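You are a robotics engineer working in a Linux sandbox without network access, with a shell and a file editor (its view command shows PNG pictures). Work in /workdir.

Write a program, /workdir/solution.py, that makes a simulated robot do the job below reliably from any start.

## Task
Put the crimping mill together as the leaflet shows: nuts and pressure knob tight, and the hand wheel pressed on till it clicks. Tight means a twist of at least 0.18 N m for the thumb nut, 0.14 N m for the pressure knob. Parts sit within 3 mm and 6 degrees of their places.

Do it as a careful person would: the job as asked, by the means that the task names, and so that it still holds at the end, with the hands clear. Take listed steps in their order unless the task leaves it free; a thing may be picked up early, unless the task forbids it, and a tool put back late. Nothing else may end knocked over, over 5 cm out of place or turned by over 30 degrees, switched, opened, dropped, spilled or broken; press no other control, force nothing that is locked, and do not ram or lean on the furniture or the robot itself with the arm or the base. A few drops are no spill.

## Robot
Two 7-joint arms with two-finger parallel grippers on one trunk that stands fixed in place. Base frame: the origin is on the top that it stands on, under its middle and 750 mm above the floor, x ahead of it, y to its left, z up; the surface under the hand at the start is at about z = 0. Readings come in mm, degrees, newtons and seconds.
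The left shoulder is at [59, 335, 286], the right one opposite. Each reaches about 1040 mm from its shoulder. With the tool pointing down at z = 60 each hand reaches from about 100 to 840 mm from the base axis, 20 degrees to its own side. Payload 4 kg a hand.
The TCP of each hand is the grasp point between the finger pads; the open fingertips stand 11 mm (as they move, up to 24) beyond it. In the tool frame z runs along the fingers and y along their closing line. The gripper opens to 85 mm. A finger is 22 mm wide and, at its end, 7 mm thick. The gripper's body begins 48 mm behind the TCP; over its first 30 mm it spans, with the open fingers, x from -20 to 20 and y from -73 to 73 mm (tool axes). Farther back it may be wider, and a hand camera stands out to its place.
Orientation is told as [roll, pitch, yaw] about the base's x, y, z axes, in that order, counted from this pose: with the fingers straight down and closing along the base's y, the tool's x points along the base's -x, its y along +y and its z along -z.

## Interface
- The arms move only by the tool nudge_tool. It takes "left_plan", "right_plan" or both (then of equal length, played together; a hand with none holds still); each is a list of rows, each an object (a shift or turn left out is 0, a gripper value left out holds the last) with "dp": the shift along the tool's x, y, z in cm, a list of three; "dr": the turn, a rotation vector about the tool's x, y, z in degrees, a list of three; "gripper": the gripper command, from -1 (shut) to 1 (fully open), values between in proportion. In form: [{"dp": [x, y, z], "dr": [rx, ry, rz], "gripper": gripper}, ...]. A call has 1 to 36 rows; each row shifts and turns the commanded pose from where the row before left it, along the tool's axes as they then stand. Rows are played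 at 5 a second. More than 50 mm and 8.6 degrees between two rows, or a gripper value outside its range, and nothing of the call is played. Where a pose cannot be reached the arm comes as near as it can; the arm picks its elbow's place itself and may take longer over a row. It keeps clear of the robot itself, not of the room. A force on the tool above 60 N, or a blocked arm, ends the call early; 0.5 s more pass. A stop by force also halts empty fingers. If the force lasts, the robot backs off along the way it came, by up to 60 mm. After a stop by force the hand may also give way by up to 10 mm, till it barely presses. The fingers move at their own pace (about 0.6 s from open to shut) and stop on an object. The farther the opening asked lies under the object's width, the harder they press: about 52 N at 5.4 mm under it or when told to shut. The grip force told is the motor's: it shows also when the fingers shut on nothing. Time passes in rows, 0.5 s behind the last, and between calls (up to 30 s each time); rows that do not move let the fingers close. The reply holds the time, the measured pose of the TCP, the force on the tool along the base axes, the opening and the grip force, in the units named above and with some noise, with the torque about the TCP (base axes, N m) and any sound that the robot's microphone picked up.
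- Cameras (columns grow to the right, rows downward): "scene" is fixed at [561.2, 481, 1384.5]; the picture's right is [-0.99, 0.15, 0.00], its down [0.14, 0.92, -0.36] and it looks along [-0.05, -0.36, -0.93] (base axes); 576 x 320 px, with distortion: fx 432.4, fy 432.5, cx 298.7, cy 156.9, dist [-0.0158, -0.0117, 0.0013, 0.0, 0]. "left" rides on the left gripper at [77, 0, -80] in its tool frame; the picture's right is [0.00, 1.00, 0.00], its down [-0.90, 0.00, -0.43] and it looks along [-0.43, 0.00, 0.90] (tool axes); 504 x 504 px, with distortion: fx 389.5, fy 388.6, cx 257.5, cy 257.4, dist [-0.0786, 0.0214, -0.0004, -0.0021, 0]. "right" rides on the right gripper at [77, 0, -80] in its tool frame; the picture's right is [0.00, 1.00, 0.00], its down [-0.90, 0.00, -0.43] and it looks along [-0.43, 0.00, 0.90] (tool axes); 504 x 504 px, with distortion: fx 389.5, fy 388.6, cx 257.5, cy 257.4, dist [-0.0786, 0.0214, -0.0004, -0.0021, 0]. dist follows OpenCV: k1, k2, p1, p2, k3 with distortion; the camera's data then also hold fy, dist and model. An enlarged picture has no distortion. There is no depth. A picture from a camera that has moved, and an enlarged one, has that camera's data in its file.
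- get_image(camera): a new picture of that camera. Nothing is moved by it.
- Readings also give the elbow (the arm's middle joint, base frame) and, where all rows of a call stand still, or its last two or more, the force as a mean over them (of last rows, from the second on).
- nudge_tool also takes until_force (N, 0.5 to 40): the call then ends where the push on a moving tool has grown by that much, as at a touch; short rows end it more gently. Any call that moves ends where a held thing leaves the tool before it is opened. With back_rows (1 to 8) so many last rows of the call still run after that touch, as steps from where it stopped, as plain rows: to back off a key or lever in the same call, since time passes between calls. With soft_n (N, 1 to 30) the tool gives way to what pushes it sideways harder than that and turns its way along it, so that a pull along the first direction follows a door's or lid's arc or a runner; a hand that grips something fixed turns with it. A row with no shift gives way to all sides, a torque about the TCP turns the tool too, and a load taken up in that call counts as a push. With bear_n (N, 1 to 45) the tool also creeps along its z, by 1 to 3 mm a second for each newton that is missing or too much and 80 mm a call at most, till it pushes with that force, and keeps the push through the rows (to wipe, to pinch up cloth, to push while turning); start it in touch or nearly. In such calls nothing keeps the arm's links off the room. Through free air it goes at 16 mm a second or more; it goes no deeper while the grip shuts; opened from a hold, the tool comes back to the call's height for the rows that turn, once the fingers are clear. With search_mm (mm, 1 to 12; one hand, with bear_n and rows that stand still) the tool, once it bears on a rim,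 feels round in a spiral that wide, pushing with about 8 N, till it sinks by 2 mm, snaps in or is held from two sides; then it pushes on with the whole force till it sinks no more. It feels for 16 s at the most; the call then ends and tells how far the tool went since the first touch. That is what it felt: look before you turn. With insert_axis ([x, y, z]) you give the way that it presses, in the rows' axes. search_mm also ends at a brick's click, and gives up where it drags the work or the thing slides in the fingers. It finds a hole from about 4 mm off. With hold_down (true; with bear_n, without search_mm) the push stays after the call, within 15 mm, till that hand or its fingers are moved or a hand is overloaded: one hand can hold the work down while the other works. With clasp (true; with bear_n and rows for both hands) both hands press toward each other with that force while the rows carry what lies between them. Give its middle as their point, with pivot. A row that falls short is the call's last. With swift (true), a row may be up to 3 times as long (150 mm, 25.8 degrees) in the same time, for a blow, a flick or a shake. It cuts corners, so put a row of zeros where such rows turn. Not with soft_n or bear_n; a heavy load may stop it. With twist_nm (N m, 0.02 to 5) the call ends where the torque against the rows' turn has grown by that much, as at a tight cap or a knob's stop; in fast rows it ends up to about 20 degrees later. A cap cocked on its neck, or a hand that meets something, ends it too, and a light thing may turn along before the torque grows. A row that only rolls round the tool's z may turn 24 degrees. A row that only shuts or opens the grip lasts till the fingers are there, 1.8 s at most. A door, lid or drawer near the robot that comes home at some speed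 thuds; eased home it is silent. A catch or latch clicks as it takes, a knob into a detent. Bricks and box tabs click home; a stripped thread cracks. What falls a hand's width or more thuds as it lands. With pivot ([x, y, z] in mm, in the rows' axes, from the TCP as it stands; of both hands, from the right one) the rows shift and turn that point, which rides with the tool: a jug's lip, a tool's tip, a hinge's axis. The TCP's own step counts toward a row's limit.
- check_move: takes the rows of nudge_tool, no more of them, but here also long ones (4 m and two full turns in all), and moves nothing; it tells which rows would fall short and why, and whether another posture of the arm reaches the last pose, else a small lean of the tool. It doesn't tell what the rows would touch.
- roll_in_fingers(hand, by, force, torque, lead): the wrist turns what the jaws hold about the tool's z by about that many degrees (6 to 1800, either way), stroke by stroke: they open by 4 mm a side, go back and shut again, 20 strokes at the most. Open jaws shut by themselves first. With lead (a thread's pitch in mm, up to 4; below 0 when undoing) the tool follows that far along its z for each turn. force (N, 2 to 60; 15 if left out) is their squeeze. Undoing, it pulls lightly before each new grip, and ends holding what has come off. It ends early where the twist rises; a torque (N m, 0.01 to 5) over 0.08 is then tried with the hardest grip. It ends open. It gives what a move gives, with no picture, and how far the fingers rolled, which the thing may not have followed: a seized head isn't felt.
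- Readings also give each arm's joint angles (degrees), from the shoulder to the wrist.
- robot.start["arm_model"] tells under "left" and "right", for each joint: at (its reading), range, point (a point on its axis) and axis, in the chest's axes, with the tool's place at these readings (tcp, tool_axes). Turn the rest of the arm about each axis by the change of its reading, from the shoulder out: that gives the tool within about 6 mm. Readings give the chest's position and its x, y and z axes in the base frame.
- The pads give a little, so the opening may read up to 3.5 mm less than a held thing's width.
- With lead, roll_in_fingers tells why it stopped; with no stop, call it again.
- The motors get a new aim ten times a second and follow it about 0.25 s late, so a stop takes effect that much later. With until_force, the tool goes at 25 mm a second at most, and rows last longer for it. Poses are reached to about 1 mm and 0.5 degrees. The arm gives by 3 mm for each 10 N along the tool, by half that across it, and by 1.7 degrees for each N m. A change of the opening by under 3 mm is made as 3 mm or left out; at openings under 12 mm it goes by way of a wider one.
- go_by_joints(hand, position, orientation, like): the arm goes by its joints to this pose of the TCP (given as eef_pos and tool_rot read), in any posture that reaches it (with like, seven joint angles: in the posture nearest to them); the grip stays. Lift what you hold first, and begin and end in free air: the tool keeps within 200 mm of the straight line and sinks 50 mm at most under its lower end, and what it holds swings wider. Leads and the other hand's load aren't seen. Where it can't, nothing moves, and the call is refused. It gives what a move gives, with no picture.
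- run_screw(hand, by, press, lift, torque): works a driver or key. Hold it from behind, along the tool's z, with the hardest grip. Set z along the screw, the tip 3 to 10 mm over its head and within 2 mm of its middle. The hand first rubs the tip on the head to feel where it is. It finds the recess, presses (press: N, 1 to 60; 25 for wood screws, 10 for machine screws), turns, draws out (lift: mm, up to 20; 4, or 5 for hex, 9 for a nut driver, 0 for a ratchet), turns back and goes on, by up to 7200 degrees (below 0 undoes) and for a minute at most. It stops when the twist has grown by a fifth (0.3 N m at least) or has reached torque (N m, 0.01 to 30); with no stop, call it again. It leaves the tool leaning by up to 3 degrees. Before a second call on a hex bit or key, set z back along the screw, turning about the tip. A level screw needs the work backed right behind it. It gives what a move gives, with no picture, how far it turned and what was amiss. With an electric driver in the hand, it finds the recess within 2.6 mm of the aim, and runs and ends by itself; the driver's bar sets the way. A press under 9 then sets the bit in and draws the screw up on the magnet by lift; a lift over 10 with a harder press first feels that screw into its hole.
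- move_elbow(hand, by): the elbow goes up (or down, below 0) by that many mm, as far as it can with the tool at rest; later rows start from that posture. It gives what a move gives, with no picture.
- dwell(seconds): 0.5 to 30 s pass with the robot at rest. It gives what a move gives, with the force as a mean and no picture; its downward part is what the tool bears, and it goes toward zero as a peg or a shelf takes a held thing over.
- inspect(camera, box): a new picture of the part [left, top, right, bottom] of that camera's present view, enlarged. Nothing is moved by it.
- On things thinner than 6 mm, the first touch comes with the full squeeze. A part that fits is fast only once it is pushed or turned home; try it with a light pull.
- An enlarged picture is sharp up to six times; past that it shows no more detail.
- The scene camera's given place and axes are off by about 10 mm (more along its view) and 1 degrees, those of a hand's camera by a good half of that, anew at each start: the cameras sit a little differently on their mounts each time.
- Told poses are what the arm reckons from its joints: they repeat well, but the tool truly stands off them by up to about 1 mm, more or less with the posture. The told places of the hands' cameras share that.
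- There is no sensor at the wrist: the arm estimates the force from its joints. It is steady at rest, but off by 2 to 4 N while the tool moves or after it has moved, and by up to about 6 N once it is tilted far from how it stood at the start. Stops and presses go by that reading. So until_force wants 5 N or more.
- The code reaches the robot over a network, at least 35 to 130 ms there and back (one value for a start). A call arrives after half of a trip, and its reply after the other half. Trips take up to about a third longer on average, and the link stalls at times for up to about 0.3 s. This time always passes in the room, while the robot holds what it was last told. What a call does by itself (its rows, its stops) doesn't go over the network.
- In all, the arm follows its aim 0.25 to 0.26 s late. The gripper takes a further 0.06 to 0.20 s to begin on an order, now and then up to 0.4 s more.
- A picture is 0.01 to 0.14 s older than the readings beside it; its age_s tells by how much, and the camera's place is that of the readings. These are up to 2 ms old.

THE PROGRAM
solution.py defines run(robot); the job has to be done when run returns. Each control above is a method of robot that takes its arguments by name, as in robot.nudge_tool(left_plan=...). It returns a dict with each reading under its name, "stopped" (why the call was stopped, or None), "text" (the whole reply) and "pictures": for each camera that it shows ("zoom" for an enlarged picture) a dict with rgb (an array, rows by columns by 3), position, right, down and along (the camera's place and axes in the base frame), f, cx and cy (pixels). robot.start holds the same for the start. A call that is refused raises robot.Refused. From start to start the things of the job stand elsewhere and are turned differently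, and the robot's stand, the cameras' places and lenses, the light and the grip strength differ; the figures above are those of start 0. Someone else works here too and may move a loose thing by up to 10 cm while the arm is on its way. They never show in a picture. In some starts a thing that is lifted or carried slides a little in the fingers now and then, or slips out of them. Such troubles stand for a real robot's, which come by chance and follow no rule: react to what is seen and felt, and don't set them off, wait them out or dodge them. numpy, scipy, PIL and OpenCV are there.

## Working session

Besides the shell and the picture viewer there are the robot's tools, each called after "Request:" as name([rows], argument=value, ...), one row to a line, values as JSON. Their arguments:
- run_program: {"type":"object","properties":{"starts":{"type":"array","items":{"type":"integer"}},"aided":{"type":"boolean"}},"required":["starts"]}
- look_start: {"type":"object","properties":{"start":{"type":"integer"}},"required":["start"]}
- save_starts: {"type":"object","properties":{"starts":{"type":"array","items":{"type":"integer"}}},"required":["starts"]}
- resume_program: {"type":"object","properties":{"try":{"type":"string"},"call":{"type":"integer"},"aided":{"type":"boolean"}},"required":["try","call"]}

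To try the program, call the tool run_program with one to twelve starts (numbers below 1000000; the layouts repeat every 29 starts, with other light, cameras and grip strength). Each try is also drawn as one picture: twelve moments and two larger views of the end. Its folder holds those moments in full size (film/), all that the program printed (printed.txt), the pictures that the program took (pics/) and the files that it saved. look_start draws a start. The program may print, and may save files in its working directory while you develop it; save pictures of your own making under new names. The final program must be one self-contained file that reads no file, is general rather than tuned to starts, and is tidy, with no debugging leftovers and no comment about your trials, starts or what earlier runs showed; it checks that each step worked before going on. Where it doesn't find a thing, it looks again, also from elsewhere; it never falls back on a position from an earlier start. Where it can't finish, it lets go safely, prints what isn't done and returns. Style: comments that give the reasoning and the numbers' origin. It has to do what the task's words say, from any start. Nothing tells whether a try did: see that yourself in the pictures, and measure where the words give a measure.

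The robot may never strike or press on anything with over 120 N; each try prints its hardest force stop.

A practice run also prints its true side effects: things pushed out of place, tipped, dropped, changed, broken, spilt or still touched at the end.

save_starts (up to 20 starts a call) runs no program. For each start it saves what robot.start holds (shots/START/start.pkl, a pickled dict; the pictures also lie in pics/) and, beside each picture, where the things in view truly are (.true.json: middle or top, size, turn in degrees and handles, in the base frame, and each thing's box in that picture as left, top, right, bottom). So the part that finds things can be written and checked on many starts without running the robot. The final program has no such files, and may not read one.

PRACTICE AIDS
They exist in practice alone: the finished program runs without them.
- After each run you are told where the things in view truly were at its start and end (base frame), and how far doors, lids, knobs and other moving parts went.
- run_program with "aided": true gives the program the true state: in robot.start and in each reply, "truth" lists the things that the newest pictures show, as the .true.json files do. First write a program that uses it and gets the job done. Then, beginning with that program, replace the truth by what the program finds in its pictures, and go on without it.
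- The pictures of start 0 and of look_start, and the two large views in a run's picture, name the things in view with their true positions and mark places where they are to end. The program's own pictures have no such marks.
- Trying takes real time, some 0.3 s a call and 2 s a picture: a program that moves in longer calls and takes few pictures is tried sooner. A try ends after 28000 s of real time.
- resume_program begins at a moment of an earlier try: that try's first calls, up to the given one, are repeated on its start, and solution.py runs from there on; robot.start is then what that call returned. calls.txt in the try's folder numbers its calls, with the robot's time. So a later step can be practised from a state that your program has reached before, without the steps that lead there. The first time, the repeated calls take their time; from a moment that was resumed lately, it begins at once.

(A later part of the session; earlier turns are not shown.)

```bash
cd /workdir/dev; cat x_log.py; dmesg 2>/dev/null | tail -5; free -m; ls -la --time-style=full-iso ../runs/032_start128/ ../runs/032_start127 ../runs/032_start129 | head -40
```

```text
# ---- development only: logging, overlays, state
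import pickle, time, os, traceback, glob
np.set_printoptions(precision=2, suppress=True, linewidth=200)
_LOG = open("log.txt", "w")
_N = {"call": 0, "pic": 0, "t0": time.time()}
_print = print
def log(*a, **k):
    _print(*a, file=_LOG, **k); _LOG.flush()
def print(*a, **k):
    log("!!", *a, **k); _print(f"[{_N['call']}]", *(str(x)[:170] for x in a), **k)
_call = Link.call
def _logged(self, control, **a):
    t = time.time()
    r = _call(self, control, **a)
    _N["call"] += 1
    if control not in ("inspect", "get_image"):
        side = a.get("hand") or ("left" if "left_plan" in a else "right")
        rows = a.get(side + "_plan", [])
        opts = {k: v for k, v in a.items() if not k.endswith("_plan") and k != "hand"}
        extra = [l[:150] for l in r["text"].split("\n") if not l.startswith(("left_", "right_", "chest", "time_s", "left joints", "right joints", "stops so far"))]
        if any("leant" in l or "limit" in l or "heard" in l or "blocked" in l for l in extra): log(f"   NOTE #{_N['call']} {side} F={r.get(side+'_wrist_force')}", extra)
        log(f"      #{_N['call']} t={r.get('time_s')} real={time.time()-t:.1f} {control[:6]} {side[0]} n={len(rows)} {opts or ''} p={r.get(side+'_eef_pos')} r={r.get(side+'_tool_rot')} F={r.get(side+'_wrist_force')} M={r.get(side+'_moment')} w={r.get(side+'_width')} g={r.get(side+'_grip_force')} {extra or ''}" + (f" j={[round(v) for v in r[side+'_joint angles']]}" if len(rows) > 9 else ""))
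    return r
Link.call = _logged
def snap(tag, views, items, others=()):
    ims = []
    for v in views[-4:]:
        im = np.ascontiguousarray(v.rgb.copy())
        for shape, pose in items:
            if pose is not None:
                for u in v.project(carry(pose, v.edges_of(shape, pose, [o for o in others if o[0] is not shape])[0])):
                    cv2.circle(im, (int(u[0] * 16), int(u[1] * 16)), 12, (0, 255, 0), -1, cv2.LINE_AA, 4)
        ims.append(im)
    h = max(i.shape[0] for i in ims)
    cv2.imwrite(f"s{_N['call']:04d}_{tag.replace(' ', '')}.jpg", np.hstack([np.pad(i, ((0, h - i.shape[0]), (0, 0), (0, 0))) for i in ims])[:, :, ::-1], [1, 82])
_FITS = []
_fit = fit_edges
def fit_edges(*a, **k):
    f = _fit(*a, **k); _FITS.append(f); del _FITS[:-60]
    return f
def spy(owner, name, after, before=None):
    inner = owner[name] if isinstance(owner, dict) else getattr(owner, name)
    def outer(*a, **k):
        memo = before(*a, **k) if before else None
        r = inner(*a, **k)
        after(r, memo, *a, **k)
        return r
    owner.__setitem__(name, outer) if isinstance(owner, dict) else setattr(owner, name, outer)
def fresh(value=None):
    _FITS.clear(); return value
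def _read(r, memo, views, kind, place, floor, others, known=()):
    if r[1] is not None:
        log(f"   read {kind.name} merit {r[0]:.2f} at {carry(r[1], kind.middle).round(1)} tilt {kind.tilt(r[1]):.0f}" + (f" moved {twist_of(inverse(known[0]) @ r[1])}" if known else ""))
    if known: snap("exam" + kind.name, views, [(kind.shape, r[1])], others)
spy(globals(), "read_part", _read)
spy(globals(), "leaflet_in", lambda r, m, views: (log("   leaflet", None if r is None else twist_of(r)), snap("leaf", views, [(LEAFLET.shape, r)])))
spy(globals(), "recognise", lambda r, m, views, kind, *a, **k: log(f"   recognise {kind.name} {r.support:.2f} {r.pose[:3, 3]}") if len(a[0]) == 1 else None)
spy(Job, "find_leaflet", lambda r, m, job, hand: log("   leaflet fit", twist_of(job.leaflet.pose), max(f.support for f in _FITS[-7:])))
spy(Job, "calibrate", lambda r, m, job, hand, *a: log("   mount", hand.side, twist_of(hand.mount), "frame", twist_of(job.frame.pose)))
spy(Job, "list_contents", lambda r, m, job, tray, views: snap("tray", views, [(t.kind.shape, t.pose) for t in job.standing()]))
spy(Job, "turn_down", lambda r, m, job, hand, seat: log("   turned", r, twist_of(inverse(job.frame.pose @ seat) @ hand.pose @ hand.load_pose)))
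spy(globals(), "read_tumbled", lambda r, m, views, kind, c, reach, others: (log(f"   tumbled {kind.name} merit {r[0]:.2f}", None if r[1] is None else (carry(r[1], kind.middle).round(1), round(kind.tilt(r[1])))), snap("tumbled", views, [(kind.shape, r[1])], others)))
spy(Job, "seek", lambda r, m, job, kind: log("   sought", kind.name))
spy(Job, "choose_front", lambda r, m, job: log("   front", heading(job.frame.pose[:3, 0])))
def _sf(r, before, job, views):
    f = max(_FITS[::-1], key=lambda f: (f.pose is job.frame.pose, f.support))
    log(f"   frame {r} sup {f.support:.2f} n {f.count} moved {twist_of(inverse(before) @ f.pose)}")
    if f.support < 0.65: snap("frame", views, [(FRAME.shape, f.pose)], job.around(job.frame))
spy(Job, "sight_frame", _sf, lambda job, views: fresh(job.frame.pose))
def _sl(r, before, job, hand):
    log(f"   load firm {_FITS[0].support:.2f} n {_FITS[0].count} slid {max(f.support for f in _FITS[1:]):.2f} {'SLID' if r[2] else ''} moved {twist_of(r[1].pose @ inverse(before))}")
    snap("load", r[0], [(hand.load.kind.shape, r[0][0].tool @ r[1].pose)])
spy(Job, "match_load", _sl, lambda job, hand: fresh(hand.load_pose))
_merit = merit
def merit(fit, kind, views, others, whole=True):
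    m = _merit(fit, kind, views, others, whole)
    if not whole: _SEAT.append((round(float(m), 2), fit.count, round(float(fit.pose[2, 3]), 1))); _SEAT_VIEWS[:] = [views, others]
    return m
_SEAT, _SEAT_VIEWS = [], []
_ss = Job.sight_seat
def sight_seat(job, hand, thing, seat, allowed=SEATED):
    _SEAT.clear()
    try: return _ss(job, hand, thing, seat, allowed)
    finally:
        log(f"   seat {thing.kind.name} off {twist_of(inverse(job.frame.pose @ seat) @ thing.pose)} {len(_SEAT)} {sorted(_SEAT[-int((thing.kind.entry+4)/3+1+2*(thing.kind.round_about==0)+4*(not thing.kind.thread)):], reverse=True)[:3]}")
        if _SEAT: snap("seat" + thing.kind.name, _SEAT_VIEWS[0], [(thing.kind.shape, thing.pose)], _SEAT_VIEWS[1])
Job.sight_seat = sight_seat
spy(Job, "drag_free", lambda r, m, job, t: log(f"   dragged {t.kind.name} from {m} to {t.middle} lost {t.lost}"), lambda job, t: t.middle)
spy(Job, "examine", lambda p, m, job, t, old: p and log(f"   plan {t.kind.name} {'PARK ' + str(round(t.kind.tilt(p.target))) + str(p.target[:3, 3]) if p.seat is None else ''} {p.hand.side} cost {p.cost:.1f} drop {p.drop:.1f} tilt {tilt_of(t.pose @ p.grip):.0f} lean {tilt_of(p.target @ p.grip):.0f} hold {p.faces.hold(p.grip):.2f} w {p.faces.width}"))
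spy(Job, "insert", lambda r, m, job, hand, seat: log("   inserted", twist_of(inverse(job.frame.pose @ seat) @ hand.pose @ hand.load_pose)))
KINDS = {k.name: k for k in (*PARTS, FRAME, ROLLER_TRAY, YOKE_TRAY, BARE_TRAY, LEAFLET)}
def save_state(job, kind):
    th = lambda t: (t.kind.name, t.pose, t.seat, t.set_down, t.lost)
    st = dict(frame=th(job.frame), leaflet=th(job.leaflet), trays=[th(t) for t in job.trays], parts=[th(t) for t in job.parts],
              hands=[(h.mount, h.offset, dict(h.lens, rgb=np.zeros(h.lens["rgb"].shape, bool))) for h in job.hands], arm_model=job.link.readings["arm_model"], readings={k: v for k, v in job.link.readings.items() if k != "pictures"})
    pickle.dump(st, open(f"state_{_N['call']}.pkl", "wb"))
    log(f"== {kind.name} at call {_N['call']} t {job.link.readings['time_s']} real {time.time()-_N['t0']:.0f} cpu {time.process_time():.0f}")
spy(Job, "fit", lambda *a: None, save_state)
def load_state(robot, path):
    st = pickle.load(open(path, "rb"))
    _N["call"] = int(path.split("_")[-1][:-4])
    class R:
        def __getattr__(s, n): return getattr(robot, n)
    r = R(); r.start = dict(st["readings"], pictures={s: h[2] for s, h in zip(("left", "right"), st["hands"])})
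    job = Job(r)
    def th(n, p, s, d, l=False):
        t = Thing(KINDS[n], p); t.seat, t.set_down, t.lost = s, d, l; return t
    job.frame, job.leaflet = th(*st["frame"]), th(*st["leaflet"])
    job.trays, job.parts = [th(*t) for t in st["trays"]], [th(*t) for t in st["parts"]]
    for h, (m, o, _) in zip(job.hands, st["hands"]): h.mount, h.offset = m, o; h.aim = h.pose; h.leaflet = job.leaflet.pose
    return job
def guarded(job, steps):
    for step in steps:
        try: step()
        except Trouble as trouble: print("Stopped:", trouble)
        except Exception:
            log(traceback.format_exc()); _print(traceback.format_exc()[-500:])
    print("missing", [kind.name for kind in PARTS for _ in job.free_seats(kind)], job.link.readings["time_s"], round(time.time() - _N["t0"]))
def go_on(job, kinds=PARTS):
    for kind in kinds:
        while job.free_seats(kind): job.persist(job.fit, kind)
               total        used        free      shared  buff/cache   available
Mem:            3984         370        3377          13         466        3614
Swap:              0           0           0
../runs/032_start127:
total 1188
drwxr-xr-x  4 agent agent   4096 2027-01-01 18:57:44.227618159 +0000 .
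drwxr-xr-x 75 agent agent   4096 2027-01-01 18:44:34.111589281 +0000 ..
drwxr-xr-x  2 agent agent   4096 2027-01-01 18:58:24.307619624 +0000 .link
-rw-r--r--  1 agent agent  10481 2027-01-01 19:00:47.363624853 +0000 log.txt
drwxr-xr-x  2 agent agent   4096 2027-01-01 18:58:24.299796513 +0000 pics
-rw-r--r--  1 agent agent      0 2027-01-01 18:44:14.042178553 +0000 printed.txt
-rw-r--r--  1 agent agent 248718 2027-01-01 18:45:16.067590815 +0000 s0027_leaf.jpg
-rw-r--r--  1 agent agent 268366 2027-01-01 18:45:28.547591271 +0000 s0037_leaf.jpg
-rw-r--r--  1 agent agent 280496 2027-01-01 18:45:42.725275717 +0000 s0047_leaf.jpg
-rw-r--r--  1 agent agent 234954 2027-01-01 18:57:44.235618159 +0000 s0088_tray.jpg
-rw-r--r--  1 agent agent 144109 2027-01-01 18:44:13.741867941 +0000 solution.py

../runs/032_start128/:
total 2032
drwxr-xr-x  4 agent agent    4096 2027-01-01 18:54:15.219610520 +0000 .
drwxr-xr-x 75 agent agent    4096 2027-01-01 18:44:34.111589281 +0000 ..
-rw-r--r--  1 agent agent    1526 1970-01-01 00:00:00.000000000 +0000 calls.txt
drwxr-xr-x  2 agent agent    4096 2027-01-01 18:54:14.779610504 +0000 film
-rw-r--r--  1 agent agent 1387774 1970-01-01 00:00:00.000000000 +0000 film.png
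-rw-r--r--  1 agent agent    7547 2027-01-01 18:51:17.663604031 +0000 log.txt
drwxr-xr-x  2 agent agent    4096 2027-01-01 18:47:43.112088271 +0000 pics
-rw-r--r--  1 agent agent       0 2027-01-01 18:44:15.034090084 +0000 printed.txt
-rw-r--r--  1 agent agent  248161 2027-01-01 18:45:30.339591336 +0000 s0028_leaf.jpg
-rw-r--r--  1 agent agent  262799 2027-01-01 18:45:44.363591849 +0000 s0038_leaf.jpg
-rw-r--r--  1 agent agent  144109 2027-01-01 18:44:14.712412873 +0000 solution.py

../runs/032_start129:
total 852
drwxr-xr-x  4 agent agent   4096 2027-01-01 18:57:32.731617739 +0000 .
drwxr-xr-x 75 agent agent   4096 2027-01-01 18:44:34.111589281 +0000 ..
drwxr-xr-x  2 agent agent   4096 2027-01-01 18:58:05.451618935 +0000 .link
-rw-r--r--  1 agent agent  10483 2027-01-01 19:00:43.195624700 +0000 log.txt
drwxr-xr-x  2 agent agent   4096 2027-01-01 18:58:05.447745747 +0000 pics
-rw-r--r--  1 agent agent      0 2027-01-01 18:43:58.838485139 +0000 printed.txt
-rw-r--r--  1 agent agent 242836 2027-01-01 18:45:09.575590577 +0000 s0028_leaf.jpg
-rw-r--r--  1 agent agent 240769 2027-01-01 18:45:23.031591069 +0000 s0038_leaf.jpg
-rw-r--r--  1 agent agent 207189 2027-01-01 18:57:32.751617740 +0000 s0081_tray.jpg
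-rw-r--r--  1 agent agent 144109 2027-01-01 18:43:58.536249677 +0000 solution.py
```

```bash
cd /workdir/dev; cat dv.py; ls ../runs/032_start128/pics | tail -30; sed -n 26,75p m6_room.py
```

```text
import pickle,sys,glob,time
import numpy as np, cv2
from sheet import sheet
np.set_printoptions(precision=2,suppress=True,linewidth=170)
def load(*names):
    for n in names:
        exec(compile(open(f'/workdir/dev/{n}.py').read(),n+'.py','exec'),globals())
def cam_of(p):
    C=np.eye(4); M=np.array([p['right'],p['down'],p['along']]).T
    U,_,V=np.linalg.svd(M); C[:3,:3]=U@V; C[:3,3]=p['position']; return C
def overlay(view,items,scale=1,others=()):
    im=cv2.resize(view.rgb,None,fx=scale,fy=scale,interpolation=cv2.INTER_CUBIC) if scale!=1 else view.rgb.copy()
    im=np.ascontiguousarray(im)
    for k,(sh,T) in enumerate(items):
        pts,_=view.edges_of(sh,T,others)
        for u in view.project(carry(T,pts)):
            u=(u+.5)*scale-.5
            cv2.circle(im,(int(round(u[0]*16)),int(round(u[1]*16))),14,[(0,255,0),(0,80,255),(255,255,0),(255,0,255)][k%4],-1,cv2.LINE_AA,4)
    return im
import json
def zv(f):
    j=json.load(open(f[:-4]+'.json')); rgb=np.ascontiguousarray(cv2.imread(f)[:,:,::-1])
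    told=upright(j['down'],j['along'],j['position'])
    return View(rgb,j['f'],(j['cx'],j['cy']),told,[(hand_shape(85,False),told@inverse(NOMINAL_MOUNT))])
def sv(S,k):
    d=S['views'][k]
    return View(cv2.imdecode(d['rgb'],1),d['f'],d['c'],d['camera'],[(hand_shape(85,False),d['told']@inverse(NOMINAL_MOUNT))] if k!='scene' else [])
load(*[f[:-3] for f in sorted(glob.glob('m[0-8]_*.py'))])
def run_state(run, call=None):
    fs=sorted(glob.glob(f'/workdir/runs/{run}/state_*.pkl'),key=lambda f:int(f.split('_')[-1][:-4]))
    return pickle.load(open(fs[0] if call is None else f'/workdir/runs/{run}/state_{call}.pkl','rb'))
def run_view(run, call, mount=None, opening=85):
    f=glob.glob(f'/workdir/runs/{run}/pics/{call:03d}_zoom.png')[0]; v=zv(f); v.told=v.camera.copy(); v.tool=v.told@inverse(NOMINAL_MOUNT)
    v.blockers=[(hand_shape(round(opening),False),v.tool)]
    if mount is not None: v.camera=v.told@mount
    return v
def pano(run, first, mount):
    h=Hand.__new__(Hand); h.lens={'rgb':np.zeros((504,504,3)),'f':389.5}; it=iter(range(first,first+4))
    h.picture=lambda box: run_view(run,next(it),mount)
    return h.panorama()
KINDS = {k.name: k for k in (*PARTS, FRAME, ROLLER_TRAY, YOKE_TRAY, BARE_TRAY, LEAFLET)}
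def job_from(run, call):
    st=run_state(run,call)
    class R: pass
    r=R(); r.start=dict(st["readings"], pictures={s: h[2] for s, h in zip(("left", "right"), st["hands"])})
    job=Job(r)
    def th(n,p,s,d,l=False):
        t=Thing(KINDS[n],p); t.seat,t.set_down,t.lost=s,d,l; return t
    job.frame, job.leaflet = th(*st["frame"]), th(*st["leaflet"])
    job.trays, job.parts = [th(*t) for t in st["trays"]], [th(*t) for t in st["parts"]]
    for h,(m,o,_) in zip(job.hands,st["hands"]): h.mount,h.offset=m,o; h.aim=h.pose; h.leaflet=job.leaflet.pose
    return job
def place(h,P):
    h.link.readings[f'{h.side}_eef_pos']=P[:3,3]-h.offset; h.link.readings[f'{h.side}_tool_rot']=Rotation.from_matrix((P@inverse(FINGERS_DOWN))[:3,:3]).as_euler('xyz',degrees=True); h.aim=h.pose
def told(p,r):
    P=shift(p); P[:3,:3]=Rotation.from_euler('xyz',r,degrees=True).as_matrix(); return P@FINGERS_DOWN
def pics_before(run, call):
    """numbers of the zoom pictures, in the order taken, with my call numbers"""
    zs=sorted(int(f.split('/')[-1].split('_')[0]) for f in glob.glob(f'/workdir/runs/{run}/pics/*_zoom.png'))
    calls=[int(l.split()[0]) for l in open(f'/workdir/runs/{run}/calls.txt') if 'inspect' in l]
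    return dict(zip(calls,zs))
def graded(view,shape,pose,others=(),scale=2,crop=None):
    pts,n=view.edges_of(shape,pose,others); px=view.project(carry(pose,pts)); pl,st=view.steps_across(px,n,3)
    al=max(1.2,.2*view.scale_at(pose[:3,3])); ag=(np.sqrt(np.clip((st-FAINT)/(PLAIN-FAINT),0,1))*(np.abs(pl)<al)).max(1)
    im=cv2.resize(view.rgb,None,fx=scale,fy=scale,interpolation=cv2.INTER_CUBIC)
    for u,a in zip(px,ag):
        u=(u+.5)*scale-.5; cv2.circle(im,(int(u[0]*16),int(u[1]*16)),20,(0,255,0) if a>.5 else (255,0,0),-1,cv2.LINE_AA,4)
    return im
070_zoom.json
070_zoom.png
072_zoom.json
072_zoom.png
075_zoom.json
075_zoom.png
077_zoom.json
077_zoom.png
080_zoom.json
080_zoom.png
082_zoom.json
082_zoom.png
085_zoom.json
085_zoom.png
087_zoom.json
087_zoom.png
088_zoom.json
088_zoom.png
089_zoom.json
089_zoom.png
090_zoom.json
090_zoom.png
092_zoom.json
092_zoom.png
093_zoom.json
093_zoom.png
094_zoom.json
094_zoom.png
095_zoom.json
095_zoom.png

    def loose(self, kind):
        return [thing for thing in self.parts if thing.kind is kind and thing.seat is None and not thing.lost]

    def lost(self, kind):
        return [thing for thing in self.parts if thing.kind is kind and thing.lost]

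    def missing(self, kind):
        return len(kind.seats) - sum(thing.kind is kind and not thing.lost for thing in self.parts)

    def relief(self, *without):
        return Relief(self.standing(*without), 0.0 if self.leaflet else TALLEST)

    def around(self, thing, pose=None, without=()):
        """The shapes and poses of what stands near enough to hide some of a thing."""
        middle = carry(thing.pose if pose is None else pose, thing.kind.middle)
        near = [(other.kind.shape, other.pose) for other in self.standing(thing, *without)
                if np.linalg.norm(other.middle - middle) < other.kind.radius + thing.kind.radius + 30]
        return near + [(hand.load.kind.shape, hand.pose @ hand.load_pose) for hand in self.hands
                       if hand.load and hand.load is not thing]

    def floor_at(self, point):
        """The height of the level face under a point."""
        if (np.abs(carry(inverse(self.frame.pose), point)[:2]) < BASE_HALF).all():
            return max((floor for floor in MILL_FLOORS if floor < point[2]), default=BASE_TOP)
        return TRAY_FLOOR * any((np.abs(carry(inverse(tray.pose), point)[:2]) < TRAY_HALF).all() for tray in self.trays)

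    def grounded(self, kind, pose):
        """The pose with the part right on the floor, if it is within 3 mm of that: heights are what is seen least well."""
        points = carry(pose, kind.shape.skin)
        feet = points[points[:, 2] < points[:, 2].min() + 0.5]
        gap = feet[:, 2].min() - self.floor_at(feet.mean(0) + 3 * EZ)
        return shift(0, 0, -gap * (abs(gap) < 3)) @ pose

    def mill(self):
        """The frame with all that has been fitted to it, as one kind of thing."""
        if not self.fitted():
            return FRAME
        shape = Shape(rough=0.4)
        shape.include(FRAME.shape, np.eye(4))
        for thing in self.fitted():
            shape.include(thing.kind.shape, thing.seat)
        shape.skin = FRAME.shape.skin       # so that the frame's colour is expected on the frame alone
        return Kind("mill", shape, FRAME.colour, HALF_TURN[:1])

    def move_frame(self, pose):
        self.frame.pose = pose
        for thing in self.fitted():
            thing.pose = pose @ thing.seat
```

```bash
cd /workdir/dev; cat m2_fit.py m3_arm.py
```

```text
# ---------------------------------------------------------------- matching shapes to pictures
class View:
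    """An undistorted picture, the pose of its camera (x right, y down, z along) and what blocks its sight."""

    def __init__(self, rgb, focal, centre, camera, blockers=()):
        self.rgb, self.focal, self.centre = rgb, focal, np.array(centre, float)
        self.camera, self.blockers = camera, list(blockers)
        self.size = np.array(rgb.shape[1::-1])
        # The root lifts the edges within black parts to the strength of those within pale ones.
        self.levels = [cv2.GaussianBlur(16 * np.sqrt(rgb.astype(np.float32) + 10), (0, 0), 0.9)]

    def white(self):
        """The colour of the table: that of the brighter ones among the pixels that have little colour."""
        pixels = self.rgb[::4, ::4].reshape(-1, 3).astype(np.float32)
        order = np.argsort(pixels.min(1) - 0.5 * np.ptp(pixels, axis=1))
        return np.median(pixels[order[-len(order) // 5:]], axis=0) + 1

    def level(self, n):
        while len(self.levels) <= n:
            self.levels.append(cv2.GaussianBlur(self.levels[-1], (0, 0), 0.8 * 2 ** (len(self.levels) - 1) * 1.7))
        return self.levels[n]

    def project(self, points):
        local = carry(inverse(self.camera), points)
        return self.focal * local[..., :2] / np.maximum(local[..., 2:], 1.0) + self.centre

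    def ray(self, pixels):
        pixels = np.asarray(pixels, float)
        local = np.concatenate([(pixels - self.centre) / self.focal, np.ones(pixels.shape[:-1] + (1,))], -1)
        return local @ self.camera[:3, :3].T

    def on_plane(self, pixels, height):
        ray, eye = self.ray(pixels), self.camera[:3, 3]
        return eye + ray * (height - eye[2]) / np.minimum(ray[..., 2:], -1e-3)

    def scale_at(self, point):
        """Pixels for each mm at this point."""
        return self.focal / max(carry(inverse(self.camera), point)[2], 1.0)

    def shows(self, points, others=(), border=4):
        pixels = self.project(points)
        seen = ((pixels > border) & (pixels < self.size - border)).all(1)
        for shape, pose in [*self.blockers, *others]:
            back = inverse(pose)
            seen[seen] = shape.entry(carry(back, self.camera[:3, 3]), carry(back, points[seen]), 0.4) >= 1
        return seen

    def uncovered(self, others, floor):
        """A mask that is 0 where the hand shows, or what of the others rises above the floor."""
        mask = np.ones(self.rgb.shape[:2], np.uint8)
        for shape, pose in [*self.blockers, *others]:
            for corners in shape.corners * (not shape.backdrop):
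                corners = carry(pose, corners)
                if corners[:, 2].max() > floor + 2:
                    cv2.fillConvexPoly(mask, cv2.convexHull(np.rint(self.project(corners)).astype(np.int32)), 0)
        return mask

    def edges_of(self, shape, pose, others=()):
        """The shape's edge points that this view shows (own axes) and the edges' normals in the picture."""
        points, tangents = shape.edges_from(carry(inverse(pose), self.camera[:3, 3]))
        seen = self.shows(carry(pose, points), others)
        points, tangents = points[seen], tangents[seen]
        along = unit(self.project(carry(pose, points + 0.1 * tangents)) - self.project(carry(pose, points)))
        return points, np.c_[-along[:, 1], along[:, 0]]

    def steps_across(self, pixels, normals, reach):
        """The four strongest steps in colour within reach px across each edge point: (offsets, strengths)."""
        level = int(np.clip(np.log2(reach / 6), 0, 3))
        stride, count = 2.0 ** level, int(np.ceil(reach / 2 ** level)) + 2
        offsets = np.arange(-count, count + 1) * stride
        line = pixels[:, None] + offsets[None, :, None] * normals[:, None]
        along = np.c_[normals[:, 1], -normals[:, 0]][:, None] * stride
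        profile = sum(cv2.remap(self.level(level), (line + k * along).astype(np.float32), None, cv2.INTER_LINEAR,
                                borderMode=cv2.BORDER_REPLICATE) for k in (-1.5, 0, 1.5)) / 3
        slope = np.linalg.norm(profile[:, 2:] - profile[:, :-2], axis=2) / 2
        before, here, after = slope[:, :-2], slope[:, 1:-1], slope[:, 2:]
        strength = np.where((here >= before) & (here > after), here, 0)
        place = offsets[2:-2] + stride * np.clip((after - before) / (2 * (2 * here - before - after) + 1e-6), -1, 1)
        best = np.argsort(-strength, axis=1)[:, :4]
        return np.take_along_axis(place, best, 1), np.take_along_axis(strength, best, 1)


FAINT, PLAIN = 1.2, 6.0     # slopes of the lifted picture: what grain gives, and what a plain edge gives at least


class Fit:
    """A pose that was matched; support is the share of the edges in view that lie on a step in colour.

    In it, edges count less than by their number where many run the same way.
    """

    def __init__(self, pose, support=0.0, count=0, information=None):
        self.pose, self.support, self.count, self.information = pose, support, count, information


def fit_edges(shape, pose, views, reach, spread, others=(), expected=None):
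    """Moves the shape till its edges lie on the pictures' edges, from within reach mm.

    spread is how far the pose may well lie from the expected one: mm and degrees, in that pose's axes,
    or a 6 x 6 information matrix. A seventh unknown lets the shape swell or shrink by some 0.2 mm, as rounded
    edges and glare make it seem to; else that would pass for a change of its distance.
    """
    expected = pose if expected is None else expected
    prior = np.eye(7) / 0.2 ** 2
    prior[:6, :6] = spread if np.ndim(spread) == 2 else np.diag(1 / np.square(np.array(spread, float)))
    scales = [view.scale_at(pose[:3, 3]) for view in views]
    reaches = [reach]
    while reaches[-1] > max(3 / max(scales), 2.5 * shape.rough):
        reaches.append(reaches[-1] / 2)
    swell = 0.0
    for reach in reaches + reaches[-1:]:
        found = []
        for view, scale in zip(views, scales):
            points, normals = view.edges_of(shape, pose, others)
            if len(points):
                outward = (points - shape.middle) / shape.radius
                pixels, window = view.project(carry(pose, points + swell * outward)), max(reach * scale, 2.5)
                found.append((view, points, outward, normals, pixels, window, *view.steps_across(pixels, normals, window)))
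        if not found:
            return Fit(pose)
        for _ in range(3):
            information, pull, agreeing, shares = np.zeros((7, 7)), np.zeros(7), [], []
            for view, points, outward, normals, pixels, window, places, strengths in found:
                to_camera = inverse(view.camera) @ pose
                local = carry(to_camera, points + swell * outward)
                now = view.focal * local[:, :2] / local[:, 2:] + view.centre
                misses = places - ((now - pixels) * normals).sum(1)[:, None]
                # Steps beyond the plain strength count a little more, so that an outline wins over its shadow.
                sure = np.clip((strengths - FAINT) / (PLAIN - FAINT), 0, 1)
                liking = sure * np.maximum(strengths / PLAIN, 1) ** 0.3 * np.exp(-2 * (misses / window) ** 2)
                pick = np.arange(len(points)), liking.argmax(1)
                miss = misses[pick]
                weight = sure[pick] / (1 + (miss / (0.3 * window)) ** 2) ** 2
                # Neighbouring points share their errors, so each counts as if it were 0.5 windows off.
                weight /= (0.5 * window) ** 2
                push = np.c_[normals, -(normals * local[:, :2]).sum(1) / local[:, 2]] * view.focal / local[:, 2:]
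                push = push @ to_camera[:3, :3]
                slopes = np.c_[push, np.cross(points, push) * np.pi / 180, (push * outward).sum(1)]
                information += slopes.T @ (slopes * weight[:, None])
                pull += slopes.T @ (weight * miss)
                allowed = max(1.2, shape.rough * view.focal / local[:, 2].mean())
                agreeing.append((np.sqrt(sure) * (np.abs(misses) < allowed)).max(1))
                ways = np.rint(np.arctan2(*normals.T) * 6 / np.pi).astype(int) % 6
                shares.append(np.maximum(np.bincount(ways)[ways], 12) ** -0.5)
            step = np.linalg.solve(information + prior, pull - prior @ np.r_[twist_of(inverse(expected) @ pose), swell])
            pose, swell = pose @ small_move(step[:6]), swell + step[6]
    agreeing = np.concatenate(agreeing)
    return Fit(pose, np.average(agreeing, weights=np.concatenate(shares)), len(agreeing), information[:6, :6])


def settle(shape, pose, views, reach, spread, others=(), expected=None, enough=0.8):
    """fit_edges, begun again from beside its result while that helps, since edges side by side pass for one another."""
    expected = pose if expected is None else expected
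    best = fit_edges(shape, pose, views, reach, spread, others, expected)
    while best.support < enough:
        tries = [fit_edges(shape, best.pose @ shift(0.75 * reach * side * axis), views, reach, spread, others, expected)
                 for axis in np.eye(3) for side in SIDES]
        better = max(tries, key=lambda fit: fit.support)
        if better.support < best.support + 0.02:
            break
        best = better
    return best


# ---------------------------------------------------------------- the arms
UPPER_ARM, FOREARM, WRIST = 421.0, 314.4, 309.5     # from the arm model; WRIST is from the wrist's middle to the TCP
FINGERS_DOWN = turn(EY, 180)
NOMINAL_MOUNT = shift(77, 0, -79.7) @ turn(EZ, 90) @ turn(EX, -25.49)
REST_JOINTS = [-36, 20, 0, 85, 0, 75, 0]    # the same for both arms, which are mirrored
ROW_TURN = 7.8      # degrees; a row may turn 8.6, and the first one also makes up for the arm's lag


class Trouble(Exception):
    """A step did not work; the text tells what was seen or felt."""


class Impasse(Trouble):
    """A trouble that beginning the step afresh would not mend."""


class Link:
    """The robot and its latest readings."""

    def __init__(self, robot):
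        self.robot, self.readings, self.sounds = robot, dict(robot.start), []

    def call(self, control, **arguments):
        try:
            reply = getattr(self.robot, control)(**arguments)
        except self.robot.Refused as refusal:
            raise Trouble(f"{control} was refused: {refusal}") from refusal
        self.readings.update(reply)
        self.sounds += [reply["heard"]] if reply.get("heard") else []
        return reply


@functools.cache
def pointing_down(*tilts):
    """Turns of the tool: straight down or tilted so much to eight sides, and each of these at all headings."""
    leans = [np.eye(4)] + [turn(turn(EZ, way)[:3, 0], tilt) for tilt in tilts for way in range(0, 360, 45)]
    return np.array([lean @ turn(EZ, yaw) @ FINGERS_DOWN for lean in leans for yaw in range(0, 360, 20)])


def wrist_of(poses):
    return poses[..., :3, 3] - WRIST * poses[..., :3, 2]


def dot(a, b):
    return (a * b).sum(-1)


def tilt_of(poses):
    return np.degrees(np.arccos(np.clip(-poses[..., 2, 2], -1, 1)))


def wrist_roll(poses, forearms):
    """The angle of the last joint: that of the tool's -y from the wrist's bending axis."""
    z, back = poses[..., :3, 2], -poses[..., :3, 1]
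    hinge = unit(np.cross(forearms, z))
    return np.degrees(np.arctan2(dot(np.cross(hinge, back), z), dot(hinge, back)))


def beyond(value, easy, most):
    """A cost that is 0 as far as easy, 2 at most, and endless past it."""
    share = (value - easy) / (most - easy)
    return np.where(share > 1, np.inf, 2 * np.maximum(share, 0) ** 2)


class Hand:
    """One arm with its gripper and its camera."""

    def __init__(self, link, side):
        self.link, self.side, self.outward = link, side, 1 if side == "left" else -1
        points = link.readings["arm_model"][side]["point"]
        self.shoulder = np.add(link.readings["chest position"], (*points[0][:2], points[1][2]))
        self.lens = link.readings["pictures"][side]
        self.mount = np.eye(4)      # by which the camera sits off its told pose
        self.offset = np.zeros(3)   # from the told TCP to the one that follows from the camera's steadier pose
        self.aim = self.pose        # the commanded pose, from which the rows count
        self.leaflet = None         # its pose, once it is known: nothing else stands as high as the upper arm goes
        self.load, self.faces = None, None      # the thing in the fingers, and by which faces they hold it
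        self.taken = self.load_pose = None      # its pose in the tool's axes: as it was taken, and as last seen
        # At rest the hand stands 36 degrees to its own side, clear of all that the other one does.
        self.rest = shift(self.shoulder + (360, 265 * self.outward, 80)) @ turn(EZ, 180 + 36 * self.outward) @ FINGERS_DOWN

    def reading(self, name):
        return np.array(self.link.readings[f"{self.side}_{name}"], float)

    @property
    def pose(self):
        pose = shift(self.reading("eef_pos") + self.offset)
        pose[:3, :3] = Rotation.from_euler("xyz", self.reading("tool_rot"), degrees=True).as_matrix()
        return pose @ FINGERS_DOWN

    @property
    def opening(self):
        return float(self.reading("width"))

    def outline(self):
        """Points all over the hand and what it holds, in the tool's axes."""
        points = hand_shape(round(self.opening)).skin
        return np.vstack([points, carry(self.load_pose, self.load.kind.shape.skin)]) if self.load else points

    # -------- reach
    def forearms(self, wrists):
        """The forearm's direction for each place of the wrist, with the elbow on top."""
        line = wrists - self.shoulder
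        length = np.clip(np.linalg.norm(line, axis=-1, keepdims=True), 200, UPPER_ARM + FOREARM - 1)
        ahead = unit(line)
        along = (UPPER_ARM ** 2 - FOREARM ** 2 + length ** 2) / (2 * length)
        return unit((length - along) * ahead - np.sqrt(UPPER_ARM ** 2 - along ** 2) * unit(EZ - ahead[..., 2:] * ahead))

    def headroom(self, wrists):
        """By how much the arm clears the leaflet. It is 100 mm thick near the shoulder, and 120 farther out."""
        if self.leaflet is None:
            return np.full(wrists.shape[:-1], np.inf)
        board, half = LEAFLET.shape.boxes[0]
        shoulder, elbows, wrists = (carry(inverse(self.leaflet @ board), points) for points in (
            self.shoulder, wrists - FOREARM * self.forearms(wrists), wrists))
        axis = [(shoulder + share * (elbows - shoulder), 50 if share < 0.4 else 60) for share in np.arange(0.15, 1, 0.07)]
        axis += [(elbows + share * (wrists - elbows), 60) for share in np.arange(0, 1, 0.15)]
        return np.min([np.linalg.norm(point - np.clip(point, -half, half), axis=-1) - radius for point, radius in axis], 0)

    def elbow_astray(self):
        wrist = wrist_of(self.pose)
        return np.linalg.norm(wrist - FOREARM * self.forearms(wrist) - self.reading("elbow"))

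    def strain(self, poses):
        """What it costs to hold each pose; endless where a joint is at its end or the arm is too near something."""
        wrists = wrist_of(poses)
        forearms, z = self.forearms(wrists), poses[..., :3, 2]
        length = np.linalg.norm(wrists - self.shoulder, axis=-1)
        bend = np.degrees(np.arccos(np.clip(dot(forearms, z), -1, 1)))
        elbow_axis = unit(np.cross(EZ, wrists - self.shoulder))
        twist = np.degrees(np.arccos(np.clip(dot(unit(np.cross(forearms, z)), elbow_axis), -1, 1)))
        across = -np.minimum(self.outward * wrists[..., 1], self.outward * poses[..., 1, 3])
        from_other_arm = np.min([np.linalg.norm((wrists + ahead * z - self.shoulder * (1, -1, 1))[..., :2], axis=-1)
                                 for ahead in (0, 210)], axis=0)
        # The elbow's range leaves 245 to 735 mm; the wrist bends by 117 degrees and rolls by 175. A straight wrist
        # is kept away from, since the joints before and behind it then spin.
        return (beyond(length, 670, 728) + beyond(-length, -320, -262) + beyond(bend, 95, 112) + beyond(-bend, -30, -12)
                + beyond(twist, 70, 115) + beyond(np.abs(wrist_roll(poses, forearms)), 125, 166)
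                + beyond(across, 150, 340) + beyond(-from_other_arm, -240, -150) + beyond(-self.headroom(wrists), -50, -6))

    def can_screw(self, poses):
        """Whether the tool points straight down, with room left in the wrist for a thread's first half turn."""
        return (tilt_of(poses) < 2) & (wrist_roll(poses, self.forearms(wrist_of(poses))) < -10)

    def links(self, pose):
        """Points along the forearm and the wrist, with the tool at this pose."""
        wrist = wrist_of(pose)
        return np.vstack([np.linspace(wrist - FOREARM * self.forearms(wrist), wrist, 8),
                          np.linspace(wrist, wrist + 140 * pose[:3, 2], 4)])

    def way_to(self, goal, relief):
        """Poses from here to the goal, over all that stands between; the wrist rolls the way that its stop leaves open."""
        start = self.aim
        share = np.linspace(0, 1, 81)[:, None]
        wrists = wrist_of(start) + share * (wrist_of(goal) - wrist_of(start))
        line = wrists - self.shoulder
        least = min(290, *np.linalg.norm(line[[0, -1]], axis=1))
        flat = np.maximum(np.linalg.norm(line[:, :2], axis=1), np.sqrt(np.maximum(least ** 2 - line[:, 2] ** 2, 0)))
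        wrists[:, :2] = self.shoulder[:2] + unit(line[:, :2]) * flat[:, None]
        z = unit(start[:3, 2] + share * (goal[:3, 2] - start[:3, 2]))
        forearms = self.forearms(wrists)
        true_roll = wrist_roll(start, unit(wrist_of(start) - self.reading("elbow")))
        first = true_roll + wrap(wrist_roll(start, forearms[0]) - true_roll)
        rolls = first + share[:, 0] * (wrist_roll(goal, forearms[-1]) - first)
        poses = np.array([upright(np.cross(axis, forearm), axis, wrist + WRIST * axis) @ turn(EZ, roll)
                          for wrist, axis, forearm, roll in zip(wrists, z, forearms, rolls)])
        # Near its ends the way keeps 12 mm off everything, and between them, where the arm cuts corners, 30 mm.
        outline, tcps = self.outline(), poses[:, :3, 3]
        tight, wide = (np.array([relief.lift(carry(pose, outline), room) + room for pose in poses]) for room in (12, 30))
        from_ends = np.min([np.linalg.norm((tcps - tcps[end])[:, :2], axis=1) for end in (0, -1)], axis=0)
        heights = tcps[:, 2] + np.maximum(tight + (wide - tight) * np.clip(from_ends / 50 - 0.4, 0, 1), 0)
        for _ in range(400):    # pulls the way tight over what it has to clear
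            heights[1:-1] = np.maximum(heights[1:-1], (heights[:-2] + heights[2:]) / 2)
        poses[:, 2, 3] = heights
        kept = [poses[0]]
        for pose, following in zip(poses[1:], poses[2:]):
            distance, angle = apart(kept[-1], following)
            if distance > 35 or angle > ROW_TURN:
                kept.append(pose)
        way = [start]
        for pose in (*kept, poses[-1], goal):
            if max(apart(way[-1], pose)) > 0.01:
                way += steps_between(way[-1], pose, 36)
        return way[1:]

    # -------- motion
    def call(self, control, **arguments):
        """Works a control, and notices at once when the load has gone from the fingers."""
        reply = self.link.call(control, **arguments)
        if self.load and (self.opening < self.faces.width / 2 - 1.5 or "left the tool" in (reply.get("stopped") or "")):
            thing, self.load, self.aim = self.load, None, self.pose
            thing.pose, thing.lost = self.pose @ self.load_pose, True
            raise Trouble(f"the {thing.kind.name} has left the fingers")
        return reply

    def nudge(self, rows, **options):
        return self.call("nudge_tool", **{f"{self.side}_plan": rows}, **options)

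    def follow(self, poses, **options):
        """Goes through the poses; returns why the robot stopped, or None."""
        poses = list(poses)
        while poses:
            poses = steps_between(self.aim, poses[0], 40) + poses[1:]   # the arm may have fallen short of the last one
            part, poses = poses[:35], poses[35:]
            twists = [twist_of(inverse(a) @ b) for a, b in zip([self.aim, *part], part)]
            reply = self.nudge([{"dp": (t[:3] / 10).tolist(), "dr": t[3:].tolist()} for t in twists] + [{}], **options)
            # The joints stick anywhere within half a mm of their aim, so only what lasts of a miss is made up for.
            distance, angle = apart(part[-1], self.pose)
            trusted = distance < 1.5 and angle < 1 and not reply["stopped"]
            self.aim = part[-1] @ small_move(twist_of(inverse(part[-1]) @ self.pose) / 4) if trusted else self.pose
            if reply["stopped"]:
                return reply["stopped"]
        return None

    def glide(self, goal, stride=20.0, **options):
        """Goes straight to the goal in rows of stride mm at most; returns why the robot stopped, or None."""
        return self.follow(steps_between(self.aim, goal, stride), **options)

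    def head_for(self, goal, relief):
        """Follows the way to the goal. Where the arm passes low over the leaflet, the elbow is raised every few rows."""
        way = np.reshape(self.way_to(goal, relief), (-1, 4, 4))
        for n, leg in enumerate(np.split(way, np.flatnonzero(self.headroom(wrist_of(way)) < 40)[::5])):
            if n and self.elbow_astray() > 40:
                self.raise_elbow()
            stopped = self.follow(leg)
            if stopped:
                raise Trouble(f"the {self.side} hand was stopped on its way: {stopped}")

    def travel(self, goal, relief):
        """Goes to the goal through free air."""
        for _ in range(3):
            self.head_for(goal, relief)
            distance, angle = apart(self.pose, goal)
            arrived = distance < 3 and angle < 1.5
            # An elbow that has sunk to the side could touch what the way was planned over.
            if not arrived or self.elbow_astray() > (40 if self.headroom(wrist_of(goal)) < 60 else 120):
                self.raise_elbow()
            if arrived:
                return
        raise Trouble(f"the {self.side} hand stays {distance:.0f} mm and {angle:.0f} degrees short of its goal")

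    def go_home(self, relief):
        """Goes to rest, and there into the posture that strain() reckons with: the shoulder faces the hand."""
        self.head_for(self.rest, relief)
        short = apart(self.pose, self.rest)[0] > 10
        if short:       # a joint is at its end, so the tool gets there unturned, up first, before it swings round
            self.glide(shift(0, 0, max(0, self.rest[2, 3] - self.aim[2, 3])) @ self.aim, 35)
            self.glide(shift((self.rest - self.aim)[:3, 3]) @ self.aim, 35)
        if short or np.abs(self.reading("joint angles") - REST_JOINTS).max() > 60:
            self.link.call("go_by_joints", hand=self.side, position=self.rest[:3, 3].tolist(),
                           orientation=[0, 0, heading(-self.rest[:3, 0])], like=REST_JOINTS)
        self.raise_elbow()

    def push(self, step):
        """Moves the aim by a step (base axes) even though the tool can't follow, and reads the force at rest."""
        return self.nudge([{"dp": (step @ self.aim[:3, :3] / 10).tolist()}, {}, {}])

    def ease(self, way):
        """Takes back what the arm has been strained by, till less than 3 N push the tool this way."""
        for _ in range(8):
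            force = self.reading("wrist_force") @ way
            if force < 3:
                break
            self.push(0.6 * force * way)    # arm and pads together give by 0.6 to 1 mm for each N
        self.aim = self.pose

    def raise_elbow(self):
        self.call("move_elbow", hand=self.side, by=300)
        self.aim = self.pose

    def open_to(self, opening):
        self.nudge([{"gripper": float(np.clip(opening / 42.5 - 1, -1, 1))}])

    # -------- sight
    def look(self, point=None, field=None):
        """A picture of all that the camera sees, or enlarged on a field (mm) round a point."""
        size = np.array(self.lens["rgb"].shape[1::-1])
        middle, half = size / 2, size / 2
        if point is not None:
            local = carry(inverse(self.pose @ NOMINAL_MOUNT @ self.mount), point)
            slope = local[:2] / max(local[2], 1)
            bent = 1 + self.lens["dist"][0] * min(slope @ slope, 1)
            half = np.clip(self.lens["f"] * field / 2 / max(local[2], 1), size / 12, size / 2)
            middle = np.clip((self.lens["cx"], self.lens["cy"]) + self.lens["f"] * slope * bent, half, size - half)
        return self.picture(np.r_[middle - half, middle + half])

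    def panorama(self):
        """All that the camera sees at twice the sharpness, joined from four enlarged quarters."""
        size = np.array(self.lens["rgb"].shape[1::-1])
        tiles = [self.picture(np.r_[corner, corner + 0.54 * size]) for corner in 0.46 * size * np.array(list(np.ndindex(2, 2)))]
        focal, whole = 2 * self.lens["f"], tuple(2 * size + 40)
        centre, total, weights = np.array(whole) / 2, 0.0, 1e-6
        for tile in tiles:
            scale = focal / tile.focal
            move = np.c_[scale * np.eye(2), centre - scale * tile.centre]
            fade = np.outer(*(np.minimum(np.arange(n), np.arange(n)[::-1]) for n in tile.size[::-1])).astype(np.float32)
            weight = cv2.warpAffine(fade, move, whole)[..., None] + 1e-3 * cv2.warpAffine(
                np.ones_like(fade), move, whole, borderValue=1e-2)[..., None]
            total += weight * cv2.warpAffine(tile.rgb, move, whole, borderMode=cv2.BORDER_REPLICATE)
            weights += weight
        view = View(np.rint(total / weights).astype(np.uint8), focal, centre, tiles[0].camera, tiles[0].blockers)
        view.told = tiles[0].told
        return view

    def picture(self, box):
        picture = self.call("inspect", camera=self.side, box=[int(round(v)) for v in box])["pictures"]["zoom"]
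        told = upright(picture["down"], picture["along"], picture["position"])
        tool = told @ inverse(NOMINAL_MOUNT)
        change = tool[:3, 3] - self.pose[:3, 3]
        self.offset, self.aim = self.offset + change, shift(change) @ self.aim
        view = View(picture["rgb"], picture["f"], (picture["cx"], picture["cy"]), told @ self.mount,
                    [(hand_shape(round(self.opening), False), tool)])
        view.told, view.tool = told, tool
        return view


def steps_between(start, goal, stride):
    twist = twist_of(inverse(start) @ goal)
    count = int(np.ceil(max(np.linalg.norm(twist[:3]) / stride, np.linalg.norm(twist[3:]) / ROW_TURN, 1e-6)))
    return [start @ small_move(twist * (n + 1) / count) for n in range(count)]
```

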